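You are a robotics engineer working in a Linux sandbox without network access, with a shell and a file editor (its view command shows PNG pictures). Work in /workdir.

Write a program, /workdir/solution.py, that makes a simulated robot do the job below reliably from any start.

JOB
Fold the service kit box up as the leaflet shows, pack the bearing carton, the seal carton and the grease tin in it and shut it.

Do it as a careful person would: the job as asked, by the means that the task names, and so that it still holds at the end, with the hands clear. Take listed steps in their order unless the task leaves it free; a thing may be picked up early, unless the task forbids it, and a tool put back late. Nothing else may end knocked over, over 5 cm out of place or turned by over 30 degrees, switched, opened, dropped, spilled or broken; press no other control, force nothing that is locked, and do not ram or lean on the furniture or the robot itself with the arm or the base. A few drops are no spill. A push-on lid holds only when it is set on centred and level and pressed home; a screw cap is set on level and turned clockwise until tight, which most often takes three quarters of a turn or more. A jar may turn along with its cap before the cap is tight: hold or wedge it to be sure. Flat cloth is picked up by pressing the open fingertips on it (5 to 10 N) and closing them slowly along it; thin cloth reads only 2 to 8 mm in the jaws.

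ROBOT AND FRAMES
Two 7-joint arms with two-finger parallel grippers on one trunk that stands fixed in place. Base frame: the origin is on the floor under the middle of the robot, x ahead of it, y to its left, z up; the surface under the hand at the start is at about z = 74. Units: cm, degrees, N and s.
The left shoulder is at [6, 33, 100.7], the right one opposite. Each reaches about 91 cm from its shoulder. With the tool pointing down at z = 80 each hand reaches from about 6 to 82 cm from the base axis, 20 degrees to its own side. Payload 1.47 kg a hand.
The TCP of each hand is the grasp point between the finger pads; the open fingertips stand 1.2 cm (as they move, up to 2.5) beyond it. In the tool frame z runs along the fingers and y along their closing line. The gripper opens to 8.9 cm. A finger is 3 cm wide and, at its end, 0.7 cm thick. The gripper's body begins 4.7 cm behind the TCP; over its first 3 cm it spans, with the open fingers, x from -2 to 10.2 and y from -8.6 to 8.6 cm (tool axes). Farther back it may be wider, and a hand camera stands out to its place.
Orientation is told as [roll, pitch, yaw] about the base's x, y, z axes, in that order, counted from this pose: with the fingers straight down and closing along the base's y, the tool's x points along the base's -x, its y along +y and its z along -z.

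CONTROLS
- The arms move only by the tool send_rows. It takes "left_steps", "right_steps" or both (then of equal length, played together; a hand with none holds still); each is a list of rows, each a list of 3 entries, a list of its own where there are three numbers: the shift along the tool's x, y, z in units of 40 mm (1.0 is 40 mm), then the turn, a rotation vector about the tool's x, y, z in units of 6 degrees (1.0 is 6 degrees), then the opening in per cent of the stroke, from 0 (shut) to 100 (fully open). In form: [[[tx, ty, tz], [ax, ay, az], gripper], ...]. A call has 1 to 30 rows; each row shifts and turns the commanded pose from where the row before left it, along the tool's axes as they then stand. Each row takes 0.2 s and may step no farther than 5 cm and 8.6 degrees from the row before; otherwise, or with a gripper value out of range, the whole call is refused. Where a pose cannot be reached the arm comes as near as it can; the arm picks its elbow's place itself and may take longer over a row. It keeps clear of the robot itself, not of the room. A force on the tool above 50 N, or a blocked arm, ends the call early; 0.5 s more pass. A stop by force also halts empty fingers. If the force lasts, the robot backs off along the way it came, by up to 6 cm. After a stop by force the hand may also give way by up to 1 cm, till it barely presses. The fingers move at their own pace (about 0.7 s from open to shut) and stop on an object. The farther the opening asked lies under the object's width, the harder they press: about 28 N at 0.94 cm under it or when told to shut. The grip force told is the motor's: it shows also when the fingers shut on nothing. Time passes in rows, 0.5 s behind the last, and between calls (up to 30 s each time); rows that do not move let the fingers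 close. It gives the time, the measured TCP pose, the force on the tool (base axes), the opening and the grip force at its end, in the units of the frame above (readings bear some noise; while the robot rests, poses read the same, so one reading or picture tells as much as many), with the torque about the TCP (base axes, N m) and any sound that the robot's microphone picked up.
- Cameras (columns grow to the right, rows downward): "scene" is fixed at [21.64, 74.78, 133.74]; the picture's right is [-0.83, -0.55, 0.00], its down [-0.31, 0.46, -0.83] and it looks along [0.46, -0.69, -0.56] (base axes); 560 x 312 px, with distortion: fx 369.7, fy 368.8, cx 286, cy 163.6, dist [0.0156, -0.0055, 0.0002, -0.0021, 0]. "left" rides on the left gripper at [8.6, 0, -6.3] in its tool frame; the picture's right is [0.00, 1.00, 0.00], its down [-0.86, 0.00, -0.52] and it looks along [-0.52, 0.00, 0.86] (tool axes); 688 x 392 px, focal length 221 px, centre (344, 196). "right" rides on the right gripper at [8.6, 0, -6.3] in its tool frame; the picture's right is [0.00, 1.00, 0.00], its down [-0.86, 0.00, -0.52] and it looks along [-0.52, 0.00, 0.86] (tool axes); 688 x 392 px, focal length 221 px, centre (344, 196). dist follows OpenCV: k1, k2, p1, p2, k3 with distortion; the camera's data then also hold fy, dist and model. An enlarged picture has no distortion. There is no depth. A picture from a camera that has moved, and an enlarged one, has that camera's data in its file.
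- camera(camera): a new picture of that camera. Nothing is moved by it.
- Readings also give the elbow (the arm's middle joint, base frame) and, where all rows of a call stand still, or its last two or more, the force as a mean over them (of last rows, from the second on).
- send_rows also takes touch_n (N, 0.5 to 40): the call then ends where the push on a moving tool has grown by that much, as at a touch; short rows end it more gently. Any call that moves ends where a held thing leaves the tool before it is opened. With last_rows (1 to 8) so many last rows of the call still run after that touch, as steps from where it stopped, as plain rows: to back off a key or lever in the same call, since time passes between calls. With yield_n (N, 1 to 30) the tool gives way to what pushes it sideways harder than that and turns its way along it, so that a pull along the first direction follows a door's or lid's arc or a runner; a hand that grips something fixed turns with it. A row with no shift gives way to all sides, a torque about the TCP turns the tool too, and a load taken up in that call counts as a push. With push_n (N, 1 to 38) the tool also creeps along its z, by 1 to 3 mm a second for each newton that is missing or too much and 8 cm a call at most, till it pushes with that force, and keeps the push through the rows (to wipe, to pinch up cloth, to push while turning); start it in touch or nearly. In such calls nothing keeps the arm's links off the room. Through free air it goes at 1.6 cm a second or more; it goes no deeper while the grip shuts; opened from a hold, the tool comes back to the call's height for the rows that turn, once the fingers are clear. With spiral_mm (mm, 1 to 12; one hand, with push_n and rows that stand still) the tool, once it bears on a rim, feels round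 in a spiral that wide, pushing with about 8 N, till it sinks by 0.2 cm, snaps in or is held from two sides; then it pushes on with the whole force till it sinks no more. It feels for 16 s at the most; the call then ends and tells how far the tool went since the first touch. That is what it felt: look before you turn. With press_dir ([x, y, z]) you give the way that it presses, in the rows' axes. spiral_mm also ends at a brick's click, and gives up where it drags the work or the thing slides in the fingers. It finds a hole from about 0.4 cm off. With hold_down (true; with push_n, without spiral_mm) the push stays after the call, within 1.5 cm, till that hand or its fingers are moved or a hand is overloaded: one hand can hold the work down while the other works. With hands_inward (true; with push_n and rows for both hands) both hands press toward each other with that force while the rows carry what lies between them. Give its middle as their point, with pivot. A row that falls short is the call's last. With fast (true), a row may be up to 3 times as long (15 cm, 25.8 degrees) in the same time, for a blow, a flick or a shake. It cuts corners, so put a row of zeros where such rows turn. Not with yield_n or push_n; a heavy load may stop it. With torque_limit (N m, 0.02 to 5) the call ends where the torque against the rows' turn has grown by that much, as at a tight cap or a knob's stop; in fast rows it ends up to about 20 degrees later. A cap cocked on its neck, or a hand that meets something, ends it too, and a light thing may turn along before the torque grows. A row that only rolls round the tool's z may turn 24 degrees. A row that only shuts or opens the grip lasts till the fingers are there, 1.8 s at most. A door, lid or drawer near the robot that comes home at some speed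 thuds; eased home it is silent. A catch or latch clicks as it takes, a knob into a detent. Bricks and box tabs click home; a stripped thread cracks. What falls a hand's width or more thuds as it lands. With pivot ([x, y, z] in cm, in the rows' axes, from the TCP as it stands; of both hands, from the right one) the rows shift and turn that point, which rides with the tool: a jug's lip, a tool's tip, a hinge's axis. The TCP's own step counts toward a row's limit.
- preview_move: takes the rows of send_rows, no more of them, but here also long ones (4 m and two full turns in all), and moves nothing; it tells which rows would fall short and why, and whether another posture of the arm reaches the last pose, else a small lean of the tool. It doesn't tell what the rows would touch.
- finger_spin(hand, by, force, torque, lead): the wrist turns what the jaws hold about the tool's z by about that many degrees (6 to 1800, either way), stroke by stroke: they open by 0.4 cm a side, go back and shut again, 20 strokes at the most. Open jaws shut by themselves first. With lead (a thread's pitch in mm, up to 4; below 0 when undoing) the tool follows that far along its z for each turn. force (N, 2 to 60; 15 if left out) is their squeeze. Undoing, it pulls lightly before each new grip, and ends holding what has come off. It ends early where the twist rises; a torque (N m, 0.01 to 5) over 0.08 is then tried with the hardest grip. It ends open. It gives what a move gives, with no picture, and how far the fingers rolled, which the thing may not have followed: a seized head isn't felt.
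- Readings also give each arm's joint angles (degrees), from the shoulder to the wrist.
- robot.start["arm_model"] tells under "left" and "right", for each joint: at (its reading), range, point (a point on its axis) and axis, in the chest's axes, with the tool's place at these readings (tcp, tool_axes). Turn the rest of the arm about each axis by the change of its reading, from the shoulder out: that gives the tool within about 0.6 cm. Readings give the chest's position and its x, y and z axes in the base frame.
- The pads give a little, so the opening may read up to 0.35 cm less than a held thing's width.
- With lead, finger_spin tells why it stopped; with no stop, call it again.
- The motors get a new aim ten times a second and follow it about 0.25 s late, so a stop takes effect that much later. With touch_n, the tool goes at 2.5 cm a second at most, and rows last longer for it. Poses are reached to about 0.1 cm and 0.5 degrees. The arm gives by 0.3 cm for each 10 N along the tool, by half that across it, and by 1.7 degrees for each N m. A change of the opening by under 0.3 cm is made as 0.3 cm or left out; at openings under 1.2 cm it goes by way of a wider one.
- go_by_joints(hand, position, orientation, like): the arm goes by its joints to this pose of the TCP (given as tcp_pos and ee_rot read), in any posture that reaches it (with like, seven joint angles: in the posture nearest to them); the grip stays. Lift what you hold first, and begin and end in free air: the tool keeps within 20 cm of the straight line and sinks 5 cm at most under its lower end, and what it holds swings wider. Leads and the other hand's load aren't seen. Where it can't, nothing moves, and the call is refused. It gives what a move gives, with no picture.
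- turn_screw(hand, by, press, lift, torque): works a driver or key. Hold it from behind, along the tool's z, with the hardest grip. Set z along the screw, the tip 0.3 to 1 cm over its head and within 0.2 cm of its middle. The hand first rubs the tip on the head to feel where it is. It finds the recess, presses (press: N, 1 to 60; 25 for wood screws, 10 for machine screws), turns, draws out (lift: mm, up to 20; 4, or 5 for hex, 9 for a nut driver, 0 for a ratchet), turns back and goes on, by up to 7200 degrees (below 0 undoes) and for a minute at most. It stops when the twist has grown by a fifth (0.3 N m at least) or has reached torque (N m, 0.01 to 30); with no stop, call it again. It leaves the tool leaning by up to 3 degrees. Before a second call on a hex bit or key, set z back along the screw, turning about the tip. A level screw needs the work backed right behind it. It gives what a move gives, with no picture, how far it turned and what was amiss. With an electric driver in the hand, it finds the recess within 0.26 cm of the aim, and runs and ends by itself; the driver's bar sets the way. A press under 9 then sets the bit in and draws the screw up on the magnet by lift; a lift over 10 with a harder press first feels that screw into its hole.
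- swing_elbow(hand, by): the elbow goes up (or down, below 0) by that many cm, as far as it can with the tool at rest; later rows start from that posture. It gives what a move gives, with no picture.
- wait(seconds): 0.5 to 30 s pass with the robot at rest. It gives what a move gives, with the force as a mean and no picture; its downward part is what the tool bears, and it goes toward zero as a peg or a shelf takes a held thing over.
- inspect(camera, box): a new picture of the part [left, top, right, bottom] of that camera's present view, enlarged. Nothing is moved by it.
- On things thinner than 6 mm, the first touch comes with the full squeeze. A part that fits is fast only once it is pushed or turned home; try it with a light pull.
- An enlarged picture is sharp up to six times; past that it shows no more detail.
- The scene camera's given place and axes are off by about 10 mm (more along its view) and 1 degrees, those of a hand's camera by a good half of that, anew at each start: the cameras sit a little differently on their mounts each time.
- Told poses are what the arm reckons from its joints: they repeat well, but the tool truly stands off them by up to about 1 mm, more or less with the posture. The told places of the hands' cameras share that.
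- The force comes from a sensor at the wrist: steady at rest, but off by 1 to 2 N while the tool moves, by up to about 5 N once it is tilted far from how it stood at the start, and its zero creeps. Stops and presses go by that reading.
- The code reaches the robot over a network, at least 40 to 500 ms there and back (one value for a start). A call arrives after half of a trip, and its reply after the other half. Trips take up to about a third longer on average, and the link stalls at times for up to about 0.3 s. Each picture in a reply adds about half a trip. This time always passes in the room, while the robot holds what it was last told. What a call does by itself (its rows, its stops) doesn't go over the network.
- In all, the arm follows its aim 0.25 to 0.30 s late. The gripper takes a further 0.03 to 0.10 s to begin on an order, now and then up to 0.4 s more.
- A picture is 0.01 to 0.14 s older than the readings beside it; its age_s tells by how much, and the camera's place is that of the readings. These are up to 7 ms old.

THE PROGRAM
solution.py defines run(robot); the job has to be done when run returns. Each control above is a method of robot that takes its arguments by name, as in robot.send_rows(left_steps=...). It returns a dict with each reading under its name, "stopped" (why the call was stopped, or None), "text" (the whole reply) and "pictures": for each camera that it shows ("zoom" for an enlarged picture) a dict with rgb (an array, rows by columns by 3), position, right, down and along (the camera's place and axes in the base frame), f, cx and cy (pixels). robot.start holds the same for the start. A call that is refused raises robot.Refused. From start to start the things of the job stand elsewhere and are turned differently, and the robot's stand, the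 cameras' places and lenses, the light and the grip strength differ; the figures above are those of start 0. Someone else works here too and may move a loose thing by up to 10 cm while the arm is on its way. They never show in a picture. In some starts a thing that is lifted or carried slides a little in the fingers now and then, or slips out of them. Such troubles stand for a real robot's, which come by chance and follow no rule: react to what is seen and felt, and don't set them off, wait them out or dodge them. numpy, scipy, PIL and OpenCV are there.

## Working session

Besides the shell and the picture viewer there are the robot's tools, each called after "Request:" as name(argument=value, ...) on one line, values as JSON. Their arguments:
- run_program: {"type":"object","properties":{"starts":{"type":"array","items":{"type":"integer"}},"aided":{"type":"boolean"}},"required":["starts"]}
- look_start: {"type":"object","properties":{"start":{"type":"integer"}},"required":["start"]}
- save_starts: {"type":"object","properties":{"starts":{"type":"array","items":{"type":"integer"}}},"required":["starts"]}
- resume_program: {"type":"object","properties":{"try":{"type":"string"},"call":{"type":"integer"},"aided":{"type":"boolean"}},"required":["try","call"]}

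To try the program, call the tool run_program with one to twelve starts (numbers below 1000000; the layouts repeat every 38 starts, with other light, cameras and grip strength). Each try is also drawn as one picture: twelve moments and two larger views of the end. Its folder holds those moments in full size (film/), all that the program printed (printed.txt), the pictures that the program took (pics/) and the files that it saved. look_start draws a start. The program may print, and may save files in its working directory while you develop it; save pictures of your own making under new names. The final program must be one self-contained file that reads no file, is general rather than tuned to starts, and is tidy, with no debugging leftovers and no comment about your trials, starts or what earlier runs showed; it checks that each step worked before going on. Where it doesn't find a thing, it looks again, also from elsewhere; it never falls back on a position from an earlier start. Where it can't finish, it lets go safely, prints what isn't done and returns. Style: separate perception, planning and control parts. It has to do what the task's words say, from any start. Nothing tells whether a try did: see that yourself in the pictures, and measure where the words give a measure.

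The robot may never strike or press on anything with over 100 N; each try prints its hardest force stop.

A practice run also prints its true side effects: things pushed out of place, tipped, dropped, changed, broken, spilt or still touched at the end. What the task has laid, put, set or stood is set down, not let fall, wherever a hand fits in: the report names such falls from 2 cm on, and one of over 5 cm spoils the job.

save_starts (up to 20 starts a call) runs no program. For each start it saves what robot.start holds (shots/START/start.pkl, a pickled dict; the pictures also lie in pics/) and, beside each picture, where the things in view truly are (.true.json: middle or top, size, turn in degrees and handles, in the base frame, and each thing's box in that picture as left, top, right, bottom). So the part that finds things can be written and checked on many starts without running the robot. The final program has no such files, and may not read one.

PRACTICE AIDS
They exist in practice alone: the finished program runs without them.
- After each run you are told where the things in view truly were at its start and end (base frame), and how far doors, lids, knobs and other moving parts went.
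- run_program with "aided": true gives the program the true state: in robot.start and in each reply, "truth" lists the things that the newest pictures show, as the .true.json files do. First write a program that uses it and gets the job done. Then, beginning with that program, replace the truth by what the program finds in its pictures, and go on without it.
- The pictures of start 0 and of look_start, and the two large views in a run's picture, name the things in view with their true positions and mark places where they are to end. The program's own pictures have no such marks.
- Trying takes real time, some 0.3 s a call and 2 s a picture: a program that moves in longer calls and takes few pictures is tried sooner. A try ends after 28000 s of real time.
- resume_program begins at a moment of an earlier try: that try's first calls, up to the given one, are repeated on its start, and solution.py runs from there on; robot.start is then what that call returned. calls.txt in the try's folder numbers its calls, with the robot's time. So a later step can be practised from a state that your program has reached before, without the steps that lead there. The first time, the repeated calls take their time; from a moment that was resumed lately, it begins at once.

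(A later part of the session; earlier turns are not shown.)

View /workdir/runs/069_start12/film.png

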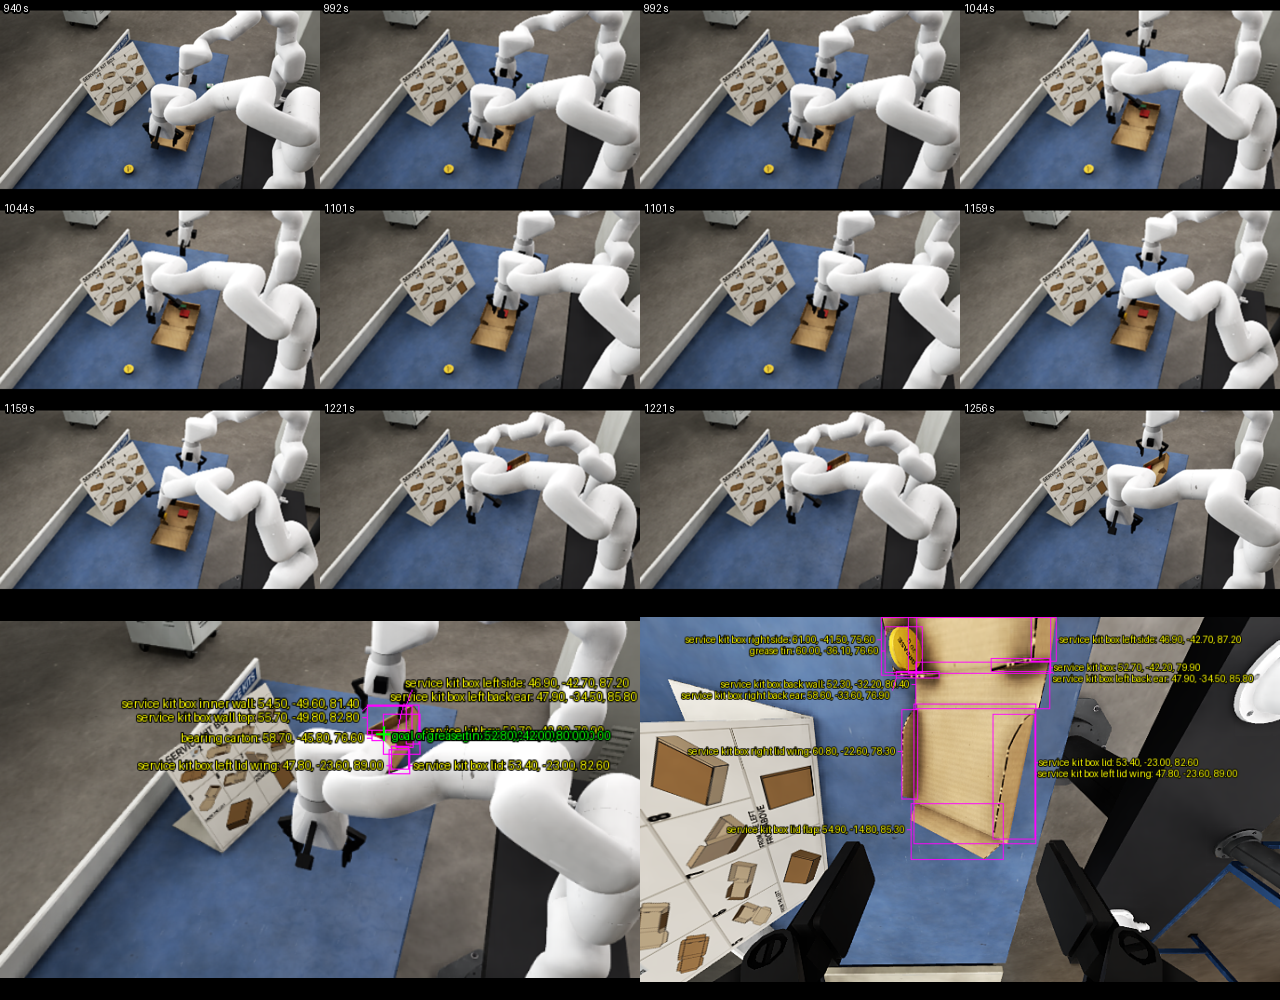

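```bash
cd /workdir; ls; wc -l src/*.py; cat mk.sh; cat src/a_geom.py src/c_box.py
```

```text
__pycache__
dev
mk.sh
pics
runs
shots
solution.py
src
start0
tools
v
  154 src/a_geom.py
  175 src/b_arm.py
  113 src/c_box.py
  385 src/d_see.py
  291 src/e_plan.py
  471 src/f_skill.py
  290 src/g_job.py
 1879 total
#!/bin/sh
# mk.sh final | mk.sh [python line appended after the dev hooks]
cd /workdir; S="src/a_geom.py src/c_box.py src/d_see.py src/e_plan.py src/b_arm.py src/f_skill.py src/g_job.py"
if [ "$1" = final ]; then cat $S > solution.py; else cat $S dev/model.py dev/hooks.py > solution.py; printf '%s\n' "$@" >> solution.py; fi
python3 -m py_compile solution.py
import re
from collections import namedtuple
from itertools import product

import cv2
import numpy as np
from scipy.optimize import least_squares
from scipy.spatial.transform import Rotation

# ======================================================================
# Geometry helpers
# ======================================================================

HANDS = ("left", "right")
UP = np.array([0.0, 0.0, 1.0])
TOOL_DOWN = np.diag([-1.0, 1.0, -1.0])
STROKE = 8.88
TIP_THICKNESS = 0.6
TIP_HALF_WIDTH = 1.5


class Trouble(Exception):
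    """A step could not be done."""


def vec(*values):
    return np.array(values, float)


def unit(v):
    v = np.asarray(v, float)
    return v / np.linalg.norm(v)


def sin(degrees):
    return np.sin(np.radians(degrees))


def cos(degrees):
    return np.cos(np.radians(degrees))


def wrap(degrees, period=360.0):
    return (degrees + period / 2) % period - period / 2


def outside(points, zone):
    """How far points lie outside a rectangular zone; below zero inside it."""
    low, high = np.array(zone)
    beyond = np.maximum(low - points[..., :len(low)], points[..., :len(low)] - high)
    return np.linalg.norm(np.maximum(beyond, 0), axis=-1) + np.minimum(beyond.max(-1), 0)


def spun(rotation_vector):
    return cv2.Rodrigues(np.asarray(rotation_vector, float))[0]


def turn(axis, degrees):
    return spun(unit(axis) * np.radians(degrees))


def rotvec(matrix):
    return Rotation.from_matrix(matrix).as_rotvec()


def tool_axes(along, camera_side):
    """Tool axes with the fingers along one direction and the camera toward another."""
    z = unit(along)
    x = unit(np.asarray(camera_side, float) - z * (z @ camera_side))
    return np.column_stack([x, np.cross(z, x), z])


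def tip_length(opening):
    """How far the fingertips stand beyond the TCP at this opening."""
    spread = 3.546 - (STROKE - opening) / 2
    return np.sqrt(5.5 ** 2 - spread ** 2) - 3.004


def tips_at(point, axes, opening=0.0, across=0.0):
    """The pose that puts the fingertips at a point; across picks a place along the tips' width."""
    return point - axes @ (across, 0, tip_length(opening)), axes, opening


def raised(pose, height):
    return (pose[0] + UP * height,) + tuple(pose[1:])


def swung(pose, centre, axis, degrees):
    """A pose turned about a line."""
    rotation = turn(axis, degrees)
    return (centre + rotation @ (pose[0] - centre), rotation @ pose[1]) + tuple(pose[2:])


def between(start, end, step=3.0, angle=8.0, rows=1):
    """Evenly spaced poses on the straight way from one pose to another."""
    (p, a), (q, b) = start[:2], end[:2]
    spin = rotvec(a.T @ b)
    n = int(max(rows, np.ceil(np.linalg.norm(q - p) / step), np.ceil(np.degrees(np.linalg.norm(spin)) / angle)))
    return [(p + (q - p) * k / n, a @ spun(spin * k / n)) + tuple(end[2:])
            for k in range(1, n + 1)]


class Kinematics:
    """One arm's joint model, used to choose plain elbow-up postures."""

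    def __init__(self, model, chest, chest_axes):
        axes = np.array(chest_axes, float).T
        self.at = np.array(model["at"], float)
        self.range = np.array(model["range"], float)
        self.axis = [axes @ unit(a) for a in model["axis"]]
        self.point = [chest + axes @ p for p in model["point"]]
        self.tcp = chest + axes @ model["tcp"]
        self.tool = Rotation.from_matrix(axes @ np.array(model["tool_axes"], float).T).as_matrix()

    def reach(self, position, axes):
        """The line from the shoulder to the wrist for a pose of the tool."""
        return position + axes[:, 2] * ((self.point[5] - self.tcp) @ self.tool[:, 2]) - self.point[1]

    def chain(self, joints):
        """The tool's pose, and a point on each joint's axis with that axis."""
        rotation, shift, hinges = np.eye(3), np.zeros(3), []
        for axis, point, change in zip(self.axis, self.point, joints - self.at):
            hinges.append((rotation @ point + shift, rotation @ axis))
            step = turn(axis, change)
            shift = shift + rotation @ (point - step @ point)
            rotation = rotation @ step
        return rotation @ self.tcp + shift, rotation @ self.tool, hinges

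    def forward(self, joints):
        return self.chain(joints)[:2]

    def give(self, joints, force, torque):
        """Shift (cm) and turn (rad) of the tool under a force (N) and a torque (N m)."""
        tcp, axes, hinges = self.chain(joints)
        jacobian = np.array([np.concatenate([np.cross(a, tcp - p) / 100, a]) for p, a in hinges]).T
        motion = jacobian @ jacobian.T @ np.concatenate([force, torque]) / 950
        along = axes[:, 2] * (axes[:, 2] @ force)
        return 100 * motion[:3] + 0.027 * along + 0.019 * (force - along), motion[3:] + 0.028 * torque

    def posture(self, position, axes):
        """Joint angles that reach the pose with the elbow up and the wrist bent, or None."""
        reach = self.reach(position, axes)
        heading = np.degrees(np.arctan2(reach[1], reach[0]))
        camera = np.degrees(np.arctan2(axes[1, 0], axes[0, 0]))
        mirror = np.sign(self.axis[0][2])
        seed = vec(mirror * heading, 15, 0, 125, 0, 40, mirror * np.clip(wrap(heading - camera), -165, 165))

        def error(joints):
            p, r = self.forward(joints)
            return np.concatenate([p - position, 20 * rotvec(r.T @ axes), 0.001 * (joints - seed)[[2, 4]],
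                                   [0.003 * max(20 - joints[5], 0)]])

        fit = least_squares(error, seed, bounds=(self.range[:, 0] + 3, self.range[:, 1] - 3), max_nfev=60)
        return fit.x if np.abs(fit.fun[:6]).max() < 0.2 else None


# ======================================================================
# The box as a set of hinged panels
# ======================================================================
# In the box's frame u runs away from the robot, v from the front wall to the lid and z up
# from the table. Panels are drawn where they lie in the flat blank.

TABLE = 74.0
CARD = 0.3
SIDE_U, FRONT_V, EAR_V, WALL, LID_V, WING_U, FLAP_V = 9.15, 8.15, 7.82, 3.81, 11.96, 8.7, 27.26
WALL_TOP, WING_DEPTH, FLAP_DEPTH = 0.67, 3.0, 2.93
WALLS = (-SIDE_U, -EAR_V), (SIDE_U, FRONT_V)
SIDES = {1: "far", -1: "near"}
ENDS = {-1: "front", 1: "back"}

Panel = namedtuple("Panel", "parent hinge outward outline")


def blank_panels():
    def across(parent, start, end, *half_widths):
        half = list(zip(half_widths, (start, end)))
        return Panel(parent, vec(0, start, CARD / 2), vec(0, np.sign(end - start), 0),
                     np.array(half + [(-u, v) for u, v in half[::-1]]))

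    panels = {
        "base": across(None, -FRONT_V, FRONT_V, SIDE_U, SIDE_U),
        "front wall": across("base", -FRONT_V, -FRONT_V - WALL, 9.25, 9.25),
        "wall top": across("front wall", -FRONT_V - WALL, -FRONT_V - WALL - WALL_TOP, 8.85, 8.85),
        "inner wall": across("wall top", -FRONT_V - WALL - WALL_TOP, -16.3, 8.8, 8.62),
        "back wall": across("base", FRONT_V, LID_V, 9.25, 9.25),
        "lid": across("back wall", LID_V, FLAP_V, WING_U, WING_U),
        "flap": across("lid", FLAP_V, FLAP_V + FLAP_DEPTH, 8.16, 7.1),
    }
    for k, side in SIDES.items():
        def mirrored(*outline):
            return np.array(outline) * (k, 1)

        rim = 12.92
        panels[f"{side} side"] = Panel("base", vec(k * SIDE_U, 0, CARD / 2), vec(k, 0, 0),
                                       mirrored((SIDE_U, -EAR_V), (rim, -EAR_V), (rim, EAR_V), (SIDE_U, EAR_V)))
        for e, end in ((-1, -12.75), (1, 12.34)):
            panels[f"{side} {ENDS[e]} ear"] = Panel(
                f"{side} side", vec(0, e * EAR_V, CARD / 2), vec(0, e, 0),
                mirrored((9.4, e * EAR_V), (12.74, e * EAR_V), (12.74, end - 2 * e), (11.75, end), (9.4, end)))
        panels[f"{side} wing"] = Panel(
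            "lid", vec(k * WING_U, 0, CARD / 2), vec(k, 0, 0),
            mirrored((WING_U, 12.6), (9.75, 13.1), (10.6, 13.85), (11.3, 14.85), (11.7, 16.1), (11.7, 25.4), (WING_U, 26.53)))
        panels[f"{side} tab"] = Panel("inner wall", vec(0, -16.3, CARD / 2), vec(0, -1, 0),
                                      mirrored((3.3, -16.3), (6.8, -16.3), (6.6, -16.6), (3.5, -16.6)))
    return panels


PANELS = blank_panels()


class Box:
    """Where the box lies (x, y, yaw), which side its lid is on and how far each crease is folded."""

    def __init__(self, place, lid_side, angles=None):
        self.place, self.lid_side = np.array(place, float), lid_side
        self.angles = {**dict.fromkeys(PANELS, 0.0), **(angles or {})}
        self.origin = vec(*self.place[:2], TABLE)
        self.axes = turn(UP, self.place[2]) * (1, lid_side, 1)

    def at(self, place):
        return Box(place, self.lid_side, self.angles)

    def folded(self, angles):
        return Box(self.place, self.lid_side, {**self.angles, **angles})

    def point(self, u, v, z=0.0):
        return self.origin + self.axes @ (u, v, z)

    def direction(self, u, v, z=0.0):
        return self.axes @ (u, v, z)

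    def local(self, points):
        return (points - self.origin) @ self.axes

    def frames(self):
        """For each panel, the matrix and the shift that take it from the flat blank into the room."""
        frames = {None: (self.axes, self.origin)}
        for name, panel in PANELS.items():
            matrix, shift = frames[panel.parent]
            fold = spun(vec(panel.outward[1], -panel.outward[0], 0) * np.radians(self.angles[name]))
            frames[name] = matrix @ fold, shift + matrix @ (panel.hinge - fold @ panel.hinge)
        return frames

    def corners(self):
        """The corners of each panel, of both its faces."""
        frames = self.frames()
        return {name: prism(panel.outline, 0, CARD) @ frames[name][0].T + frames[name][1]
                for name, panel in PANELS.items()}


def prism(outline, bottom, top):
    return np.vstack([np.c_[outline, np.full(len(outline), z)] for z in (bottom, top)])


def rim_points(panel, spacing=0.6):
    """Points along a panel's outline, with the outline's outward normal at each."""
    points, normals = [], []
    for start, end in zip(panel.outline, np.roll(panel.outline, -1, 0)):
        count = int(np.linalg.norm(end - start) / spacing)
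        normal = unit((end - start)[::-1] * (1, -1))
        normal *= np.sign(normal @ (start - panel.outline.mean(0)))
        points += [(*(start + (end - start) * (i + 1) / (count + 1)), 0) for i in range(count)]
        normals += [(*normal, 0)] * count
    return np.array(points), np.array(normals)


RIMS = {name: rim_points(panel) for name, panel in PANELS.items()}
```

```bash
cd /workdir; cat src/d_see.py
```

```text
# ======================================================================
# Perception
# ======================================================================

def sample(image, pixels):
    """Read an image at pixel places; outside it reads zero."""
    pixels = np.clip(pixels - 0.5, -9, 9999).astype(np.float32)
    grid = pixels if pixels.ndim == 3 else pixels[None]
    return cv2.remap(image.astype(np.float32), grid[..., 0], grid[..., 1], cv2.INTER_LINEAR).reshape(pixels.shape[:-1])


def balanced(rgb, table=(73, 96, 130)):
    """A picture with most of its colour cast taken out, going by the blue of the table."""
    r, g, b = cv2.split(rgb)
    blue = (b > 1.3 * r + 10) & (b > 1.1 * g)
    gain = (table / np.median(rgb[blue] + 0.5, axis=0)) ** 0.6 if blue.mean() > 0.05 else np.ones(3)
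    return rgb * np.float32(gain / gain.mean())


class Picture:
    """A hand camera's picture with its colour classes. The mount is that camera's correction."""

    def __init__(self, data, mount):
        self.mount = mount
        self.told = np.array(data["position"], float), np.column_stack([data[k] for k in ("right", "down", "along")])
        self.focal, self.centre = data["f"], vec(data["cx"], data["cy"])
        self.rgb = balanced(np.asarray(data["rgb"], np.float32))
        r, g, b = cv2.split(cv2.GaussianBlur(self.rgb, (0, 0), 0.6))
        self.table = (b > 1.2 * r + 4) & (b > 1.08 * g)
        self.card = (r > 30) & (b < 0.72 * r) & (b > 0.33 * g) & (g > 0.6 * r) & (g < 0.95 * r)
        self.blueness = b - 0.5 * r

    def camera(self):
        position, axes = self.told
        return position + axes @ self.mount[:3], axes @ spun(np.radians(self.mount[3:]))

    def project(self, points):
        position, axes = self.camera()
        local = (points - position) @ axes
        return self.centre + self.focal * local[..., :2] / np.maximum(local[..., 2:], 0.05)

    def on_plane(self, pixels, z):
        position, axes = self.camera()
        rays = (pixels - self.centre) / self.focal @ axes[:, :2].T + axes[:, 2]
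        return position + rays * (z - position[2]) / np.minimum(rays[..., 2:], -1e-3)

    def ignore_floor(self, edge):
        """The floor before the table's edge has much the colour of card."""
        self.card &= self.on_plane(np.indices(self.card.shape[::-1]).T + 0.5, TABLE)[..., 0] > edge - 0.5

    def blobs(self, kind):
        """The pixels of each patch of this kind's colour: under more or less glare, with its label, with its dark sides."""
        white = self.rgb.min(2)
        shades = [kind.colour(*cv2.split(self.rgb - glare * white[..., None])) for glare in (0, 0.4, 0.7)]
        patches = [(shade, np.uint8(shade), 5) for shade in shades]
        if not kind.round:
            label = cv2.dilate(np.uint8(white > np.maximum(0.72 * self.rgb.max(2), 50)), np.ones((3, 3))) > self.table
            patches += [(shades[1], cv2.morphologyEx(np.uint8(shades[0] | more), cv2.MORPH_OPEN, np.ones((size, size))), 1)
                        for more, size in ((label, 3), (~(self.table | self.card), 4))]
        for coloured, mask, gap in patches:
            count, labels = cv2.connectedComponents(cv2.dilate(mask, np.ones((gap, gap))))
            for label in np.nonzero(np.bincount(labels[coloured & (mask > 0)], minlength=count) > 25)[0]:
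                yield np.argwhere((labels == label) & (mask > 0))[:, ::-1] + 0.5

    def draw(self, solids):
        """The mask of some convex solids, each given by its corners."""
        mask = np.zeros(self.card.shape, np.uint8)
        for corners in solids:
            hull = cv2.convexHull(np.rint(8 * np.clip(self.project(corners) - 0.5, -3e4, 3e4)).astype(np.int32))
            cv2.fillConvexPoly(mask, hull, 1, shift=3)
        return mask


class Outline:
    """The box's outline as a picture should show it, matched with the edges between card and table."""

    def __init__(self, box, picture, reach):
        self.picture = picture
        names, points, pixels, normals = self.expected(box)
        steps = np.arange(-reach - 4, reach + 4.1, 0.5)
        line = pixels[:, None] + normals[:, None] * steps[:, None]
        blue, table, card = (sample(image, line) for image in (picture.blueness, picture.table, picture.card))
        inside, outside, middle = blue[:, 4:-12], blue[:, 12:-4], slice(8, -8)
        fitting = (table[:, 13:-3] > 0.9) & (card[:, :-16] + card[:, 4:-12] > 0.9) & (inside < 0.4 * outside)
        rise = (blue[:, 9:-7] - blue[:, 7:-9]) * fitting / (1 + (steps[middle] / reach) ** 2)
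        best, rows = rise.argmax(1), np.arange(len(rise))
        around = (rows[:, None], best[:, None] + np.arange(4, 13))
        level = (blue[around] - blue[around][:, :1]) / np.maximum(blue[around][:, -1:] - blue[around][:, :1], 1)
        offset = steps[middle][best] + 1.9 - 0.5 * np.clip(level, 0, 1).sum(1)
        found = rise[rows, best] > 3
        centre = len(steps) // 2
        wrong = ~found & ((table[:, centre - 6] > 0.9) | (card[:, centre + 6] > 0.9))
        self.found, self.wrong = int(found.sum()), int(wrong.sum())
        self.names, self.points, self.normals = names[found], points[found], normals[found]
        self.edges = (pixels * normals).sum(1)[found] + offset[found]

    def expected(self, box):
        """Points on the box's outline: their panels, flat places, pixels and outward directions."""
        picture, frames, corners = self.picture, box.frames(), box.corners()
        eye, axes = picture.camera()
        parts = []
        for name, (flat, normals) in RIMS.items():
            matrix, shift = frames[name]
            view = (eye - shift) @ matrix - flat - UP * CARD / 2
            flat = flat + UP * CARD * ((view[:, 2] > 0) != ((view * normals).sum(1) > 0))[:, None]
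            world = flat @ matrix.T + shift
            pixels = picture.project(world)
            across = (picture.project(world + 0.05 * np.cross(UP, normals) @ matrix.T) - pixels)[:, ::-1] * (1, -1)
            across /= np.linalg.norm(across, axis=1, keepdims=True) + 1e-9
            inner = picture.project(world + (corners[name].mean(0) - world) * 0.05)
            across *= np.sign(((pixels - inner) * across).sum(1, keepdims=True))
            ahead = ((world - eye) @ axes[:, 2] > 3) & (np.abs(pixels - picture.centre) < picture.centre - 6).all(1)
            parts.append((np.full(len(flat), name)[ahead], flat[ahead], pixels[ahead], across[ahead]))
        names, points, pixels, normals = map(np.concatenate, zip(*parts))
        names, points, pixels, normals = (np.concatenate([a, b]) for a, b in zip(
            (names, points, pixels, normals), (["base"], [vec(0, 0, 0)], [vec(-99, -99)], [vec(1, 0)])))
        mask = picture.draw(corners.values())
        free = sample(mask, pixels + 2 * normals) + sample(mask, pixels + 5 * normals) < 0.5
        return names[free], points[free], pixels[free], normals[free]

    def misses(self, frames):
        """How many pixels each matched point lies off its edge."""
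        world = np.zeros_like(self.points)
        for name in set(self.names):
            own = self.names == name
            world[own] = self.points[own] @ frames[name][0].T + frames[name][1]
        return (self.picture.project(world) * self.normals).sum(1) - self.edges


def fit_box(box, pictures, doubts, mounts=(), reaches=(12, 8, 5, 3, 2)):
    """Fit the box's place, the creases named in doubts (degrees) and the given camera mounts.

    Gives the box, the number of outline points that agree with it and the number that do not."""
    names = list(doubts)
    prior = np.concatenate([box.place, [box.angles[name] for name in names], np.zeros(6 * len(mounts))])
    spread = np.concatenate([(2, 2, 5), list(doubts.values()), np.full(6 * len(mounts), 0.6)])
    values = np.concatenate([prior[:3 + len(names)], *mounts])

    def apply(values):
        for mount, part in zip(mounts, values[3 + len(names):].reshape(-1, 6)):
            mount[:] = part
        return box.at(values[:3]).folded(dict(zip(names, values[3:])))

    def misses(values):
        frames = apply(values).frames()
        return np.concatenate([outline.misses(frames) for outline in outlines])

    for reach in reaches:
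        outlines = [Outline(apply(values), picture, reach) for picture in pictures]
        error = misses(values)
        slopes = np.array([(misses(values + 1e-3 * one) - error) / 1e-3 for one in np.eye(len(values))]).T
        change = np.zeros(len(values))
        for width in np.geomspace(reach, 0.25 * reach, 6):
            weighted = slopes.T / (1 + ((error + slopes @ change) / width) ** 2) ** 2
            change = np.linalg.solve(weighted @ slopes + np.diag(spread ** -2.0),
                                     (prior - values) / spread ** 2 - weighted @ error)
        values = values + change
    close = int((np.abs(misses(values)) < 1.2).sum())
    return apply(values), close, sum(outline.found + outline.wrong for outline in outlines) - close


class Ground:
    """A map of the table's plane: what the pictures show at each cell."""

    CELL = 0.5
    CORNER = vec(0, -70)
    SHAPE = 200, 280

    def __init__(self, pictures):
        cells = np.dstack([self.CORNER + self.CELL * np.indices(self.SHAPE).transpose(1, 2, 0), np.full(self.SHAPE, TABLE)])
        self.table, self.card = (sum(sample(getattr(picture, kind), picture.project(cells)) for picture in pictures)
                                 for kind in ("table", "card"))
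        self.seen = cv2.morphologyEx(np.uint8(self.table > 0.5), cv2.MORPH_OPEN, np.ones((3, 3)))
        votes = self.table[:, 30:-30].mean(1)
        rise = votes[33:123] - votes[27:117]
        row = 30 + np.argmax(rise >= 0.6 * rise.max())
        self.first_row = row + np.argmax(votes[row:] >= 0.5 * votes[row + 6])
        self.edge = self.CORNER[0] + self.CELL * self.first_row

    def places(self, box, yaws):
        """Rough places at which the box's flat shape best matches the card on the map."""
        evidence = (self.card - self.table) / np.maximum(self.card + self.table, 1)
        evidence = cv2.copyMakeBorder(evidence.astype(np.float32), *[70] * 4, cv2.BORDER_CONSTANT)
        matches = []
        for yaw in yaws:
            shape = np.zeros((141, 141), np.uint8)
            for corners in box.at((0, 0, yaw)).corners().values():
                cv2.fillConvexPoly(shape, cv2.convexHull(np.rint(corners[:, 1::-1] / self.CELL + 70).astype(np.int32)), 1)
            scores = cv2.matchTemplate(evidence, 2.0 * np.float32(shape) - cv2.dilate(shape, np.ones((9, 9))), cv2.TM_CCORR)
            _, score, _, cell = cv2.minMaxLoc(scores)
            matches.append((score, *(self.CORNER + self.CELL * vec(*cell[::-1])), yaw))
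        return max(matches)[1:]

    def clear(self, box, things):
        """The cells known to be table top: seen as such, or under the blank or a thing."""
        covered = np.zeros_like(self.seen)
        for corners in [*box.corners().values(), *(thing.corners() for thing in things)]:
            cv2.fillConvexPoly(covered, cv2.convexHull(self.cells(corners)[:, ::-1].astype(np.int32)), 1)
        known = cv2.morphologyEx(self.seen | cv2.dilate(covered, np.ones((5, 5))), cv2.MORPH_CLOSE, np.ones((7, 7)))
        known[:self.first_row] = 0
        return known > 0

    @classmethod
    def cells(cls, points):
        return np.clip(np.rint((points[..., :2] - cls.CORNER) / cls.CELL), 0, np.array(cls.SHAPE) - 1).astype(int)


Kind = namedtuple("Kind", "name width height round colour")
KINDS = (
    Kind("bearing carton", 5.0, 1.7, False, lambda r, g, b: (r > 1.75 * g) & (r > 1.6 * b) & (g < 1.5 * b + 8) & (r > 30)),
    Kind("seal carton", 4.4, 1.6, False, lambda r, g, b: (g > 1.25 * r + 2) & (g > 1.05 * b) & (g > 18)),
    Kind("grease tin", 4.5, 1.7, True, lambda r, g, b: (b < 0.45 * g) & (g - b > 0.7 * (r - b)) & (r > 80)),
)


class Thing:
    """One of the things to be packed, with the middle of its underside at foot. On its edge, its top faces along yaw."""

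    def __init__(self, kind, foot, yaw, on_edge=False):
        self.kind, self.foot, self.yaw, self.on_edge = kind, np.array(foot, float), yaw, on_edge

    def corners(self, top_only=False):
        kind = self.kind
        angles = self.yaw + (np.arange(0, 360, 10) if kind.round else np.arange(45, 360, 90))
        outline = np.c_[cos(angles), sin(angles)] * kind.width / (2 if kind.round else np.sqrt(2))
        return self.foot + prism(outline, kind.height - 0.1 if top_only else 0, kind.height)


def find_thing(kind, pictures):
    """The thing of this kind that the pictures show most clearly, or None."""
    angles = np.arange(0, 360, 10)
    ways = np.array([cos(angles), sin(angles)])
    best, best_doubt = None, np.inf
    for picture in pictures:
        for pixels in picture.blobs(kind):
            extent = (pixels @ ways).max(0) + 0.4
            guess = picture.on_plane((pixels.min(0) + pixels.max(0)) / 2, TABLE + kind.height)
            scale = np.linalg.norm(guess - picture.camera()[0]) / picture.focal
            if not (5 < guess[0] < 100 and abs(guess[1]) < 70 and 2.5 < scale * np.ptp(pixels, axis=0).max() < 14):
                continue

            def misses(values, top_only):
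                shown = picture.project(Thing(kind, values[:3], values[3]).corners(top_only))
                return np.append((shown @ ways).max(0) - extent, (values[2] - TABLE) / 0.15)

            guesses = [(0, True)] if kind.round else product((0, 30, 60), (True, False))
            fit = min((least_squares(misses, [*guess[:2], TABLE, yaw], args=(top_only,), max_nfev=25)
                       for yaw, top_only in guesses), key=lambda f: f.cost)
            miss = np.sqrt(np.mean(fit.fun ** 2))
            if miss < 0.8 + 0.06 / scale and (miss + 1) * scale < best_doubt:
                best, best_doubt = Thing(kind, fit.x[:3], fit.x[3]), (miss + 1) * scale
    return best


def find_on_edge(kind, pictures, box):
    """A thing that has tumbled off a wall and stands on its edge beside it, facing away from that wall."""
    def from_walls(point):
        return abs(outside(box.local(point), WALLS))

    patches = []
    for picture in pictures:
        for pixels in picture.blobs(kind):
            centre, size, angle = cv2.minAreaRect(np.float32(picture.on_plane(pixels, TABLE + 4)[:, :2]))
            if 3.5 < max(size) < 9 and from_walls(vec(*centre, TABLE)) < 9:
                aslant = np.linalg.norm(centre - picture.camera()[0][:2])
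                patches.append((aslant + min(size), vec(*centre, TABLE), angle + 90 * (size[0] > size[1])))
    if not patches:
        raise Trouble(f"the {kind.name} was not found")
    _, centre, yaw = min(patches, key=lambda patch: patch[0])
    yaw = max(yaw, yaw + 180, key=lambda yaw: from_walls(centre + vec(cos(yaw), sin(yaw), 0)))
    return Thing(kind, centre, yaw, on_edge=True)


def scan_crease(box, name, pictures, low, high):
    """The angle of one crease at which the box covers most card and least table."""
    evidence = [np.float32(picture.card) - picture.table for picture in pictures]

    def score(angle):
        solids = box.folded({name: angle}).corners().values()
        return sum(shown[picture.draw(solids) > 0].sum() for picture, shown in zip(pictures, evidence))

    return max(np.arange(low, high + 1, 4.0), key=score)


def scan_ear(box, name, pictures):
    """The angle at which an ear best explains card over the table, a shaded face and a dark cut edge."""
    flat = RIMS[name][0]
    rim = flat[(np.abs(flat[:, 0]) > 11.8) & (np.abs(flat[:, 1]) > EAR_V + 0.8)] + UP * CARD / 2
    angles, scores = np.arange(-64, 101, 4.0), 0
    frames = [box.folded({name: angle}).frames()[name] for angle in angles]
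    solids = [prism(PANELS[name].outline, 0, CARD) @ matrix.T + shift for matrix, shift in frames]
    edges = np.array([rim @ matrix.T + shift for matrix, shift in frames])
    for picture in pictures:
        red, _, blue = cv2.split(picture.rgb)
        free = picture.draw(corners for other, corners in box.corners().items() if other != name) == 0
        shade = np.clip(0.75 - red / np.median(red[picture.card]), -0.45, 0.35) * (red > 1.25 * blue + 3)
        evidence = free * (np.float32(picture.card) - picture.table) + shade
        pixel = np.linalg.norm(solids[-1].mean(0) - picture.camera()[0]) / picture.focal
        disc = cv2.getStructuringElement(cv2.MORPH_ELLIPSE, (11, 11))
        dark = 1 - red / (cv2.morphologyEx(red, cv2.MORPH_CLOSE, disc) + 10)
        dark *= cv2.dilate(np.uint8(picture.card), np.ones((5, 5))) * ~picture.table * (cv2.blur(red, (9, 9)) > 30)
        scores += 5 * np.sqrt(sample(cv2.GaussianBlur(dark, (0, 0), 1.2), picture.project(edges))).mean(1)
        scores += pixel ** 2 * np.array([evidence[picture.draw([solid]) > 0].sum() for solid in solids])
    return angles[np.argmax(scores)]


class Eyes:
    """What the two hand cameras have shown of the box, the things and the table."""

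    def __init__(self, robot):
        self.robot = robot
        self.mounts = {hand: np.zeros(6) for hand in HANDS}
        self.pictures = [Picture(robot.start["pictures"][hand], self.mounts[hand]) for hand in HANDS]
        self.box, self.things = None, {}
        self.clear, self.edge = None, 0.0
        self.fixed = set()

    def take(self, hands=HANDS):
        self.pictures = [Picture(self.robot.camera(camera=hand)["pictures"][hand], self.mounts[hand]) for hand in hands]
        for picture in self.pictures:
            picture.ignore_floor(self.edge)
        return self.pictures

    def find_blank(self, pictures):
        """Find the flat blank, and learn from it how the cameras sit. Tells whether all pictures agree."""
        edge = Ground(pictures).edge
        for picture in pictures:
            picture.ignore_floor(edge)
        ground, fits = Ground(pictures), []
        for lid_side in (1, -1):
            box = Box((0, 0, 0), lid_side)
            for mount in self.mounts.values():
                mount[:] = 0
            box, good, bad = fit_box(box.at(ground.places(box, range(-90, 90, 5))), pictures, {},
                                     list(self.mounts.values()), (14, 12, 8, 5, 3, 2, 2))
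            fits.append((good - bad, good, bad, box, [mount.copy() for mount in self.mounts.values()]))
        _, good, bad, self.box, mounts = max(fits, key=lambda fit: fit[0])
        for mount, value in zip(self.mounts.values(), mounts):
            mount[:] = value
        return good > 100 and bad < 0.2 * good

    def map_table(self, pictures):
        self.find_things(pictures)
        ground = Ground(pictures)
        self.clear, self.edge = ground.clear(self.box, self.things.values()), ground.edge

    def find_things(self, pictures):
        found = {kind.name: find_thing(kind, pictures) for kind in KINDS}
        found = {name: thing for name, thing in found.items() if thing}
        self.things.update(found)
        return found

    def follow_box(self, scans=(), shapes=({},)):
        """Bring the box up to date with the newest pictures; tells whether they bear it out.

        Scans are (crease, lowest, highest angle); shapes are sets of crease angles to choose from."""
        pictures, known = self.pictures, self.box
        doubts = {name: 4.0 for name, angle in known.angles.items() if angle and "ear" not in name and name not in self.fixed}
        doubts.update({name: 12.0 for name in [*shapes[0], *(scan[0] for scan in scans)]})

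        def fitted(box):
            for _ in range(2 if scans else 1):
                for name, low, high in scans:
                    box = box.folded({name: scan_crease(box, name, pictures, low, high)})
                box, good, bad = fit_box(box, pictures, doubts, reaches=(16, 10, 6, 3, 2))
            return box, good, bad

        for search in (False, True):
            start = known.at(Ground(pictures).places(known, known.place[2] + np.arange(-40, 41, 4))) if search else known
            box, good, bad = max((fitted(start.folded(shape)) for shape in shapes), key=lambda fit: fit[1] - 2 * fit[2])
            self.agreement = good, bad
            if good > 30 and bad < 0.35 * good:
                self.box = box
                return True
        return False

    def expect(self, angles, fixed=False):
        """Take creases to stand at these angles; fixed ones are no longer fitted."""
        self.box = self.box.folded(angles)
        self.fixed |= set(angles) if fixed else set()

    def measure_ear(self, name):
        self.box = self.box.folded({name: scan_ear(self.box, name, self.pictures)})
```

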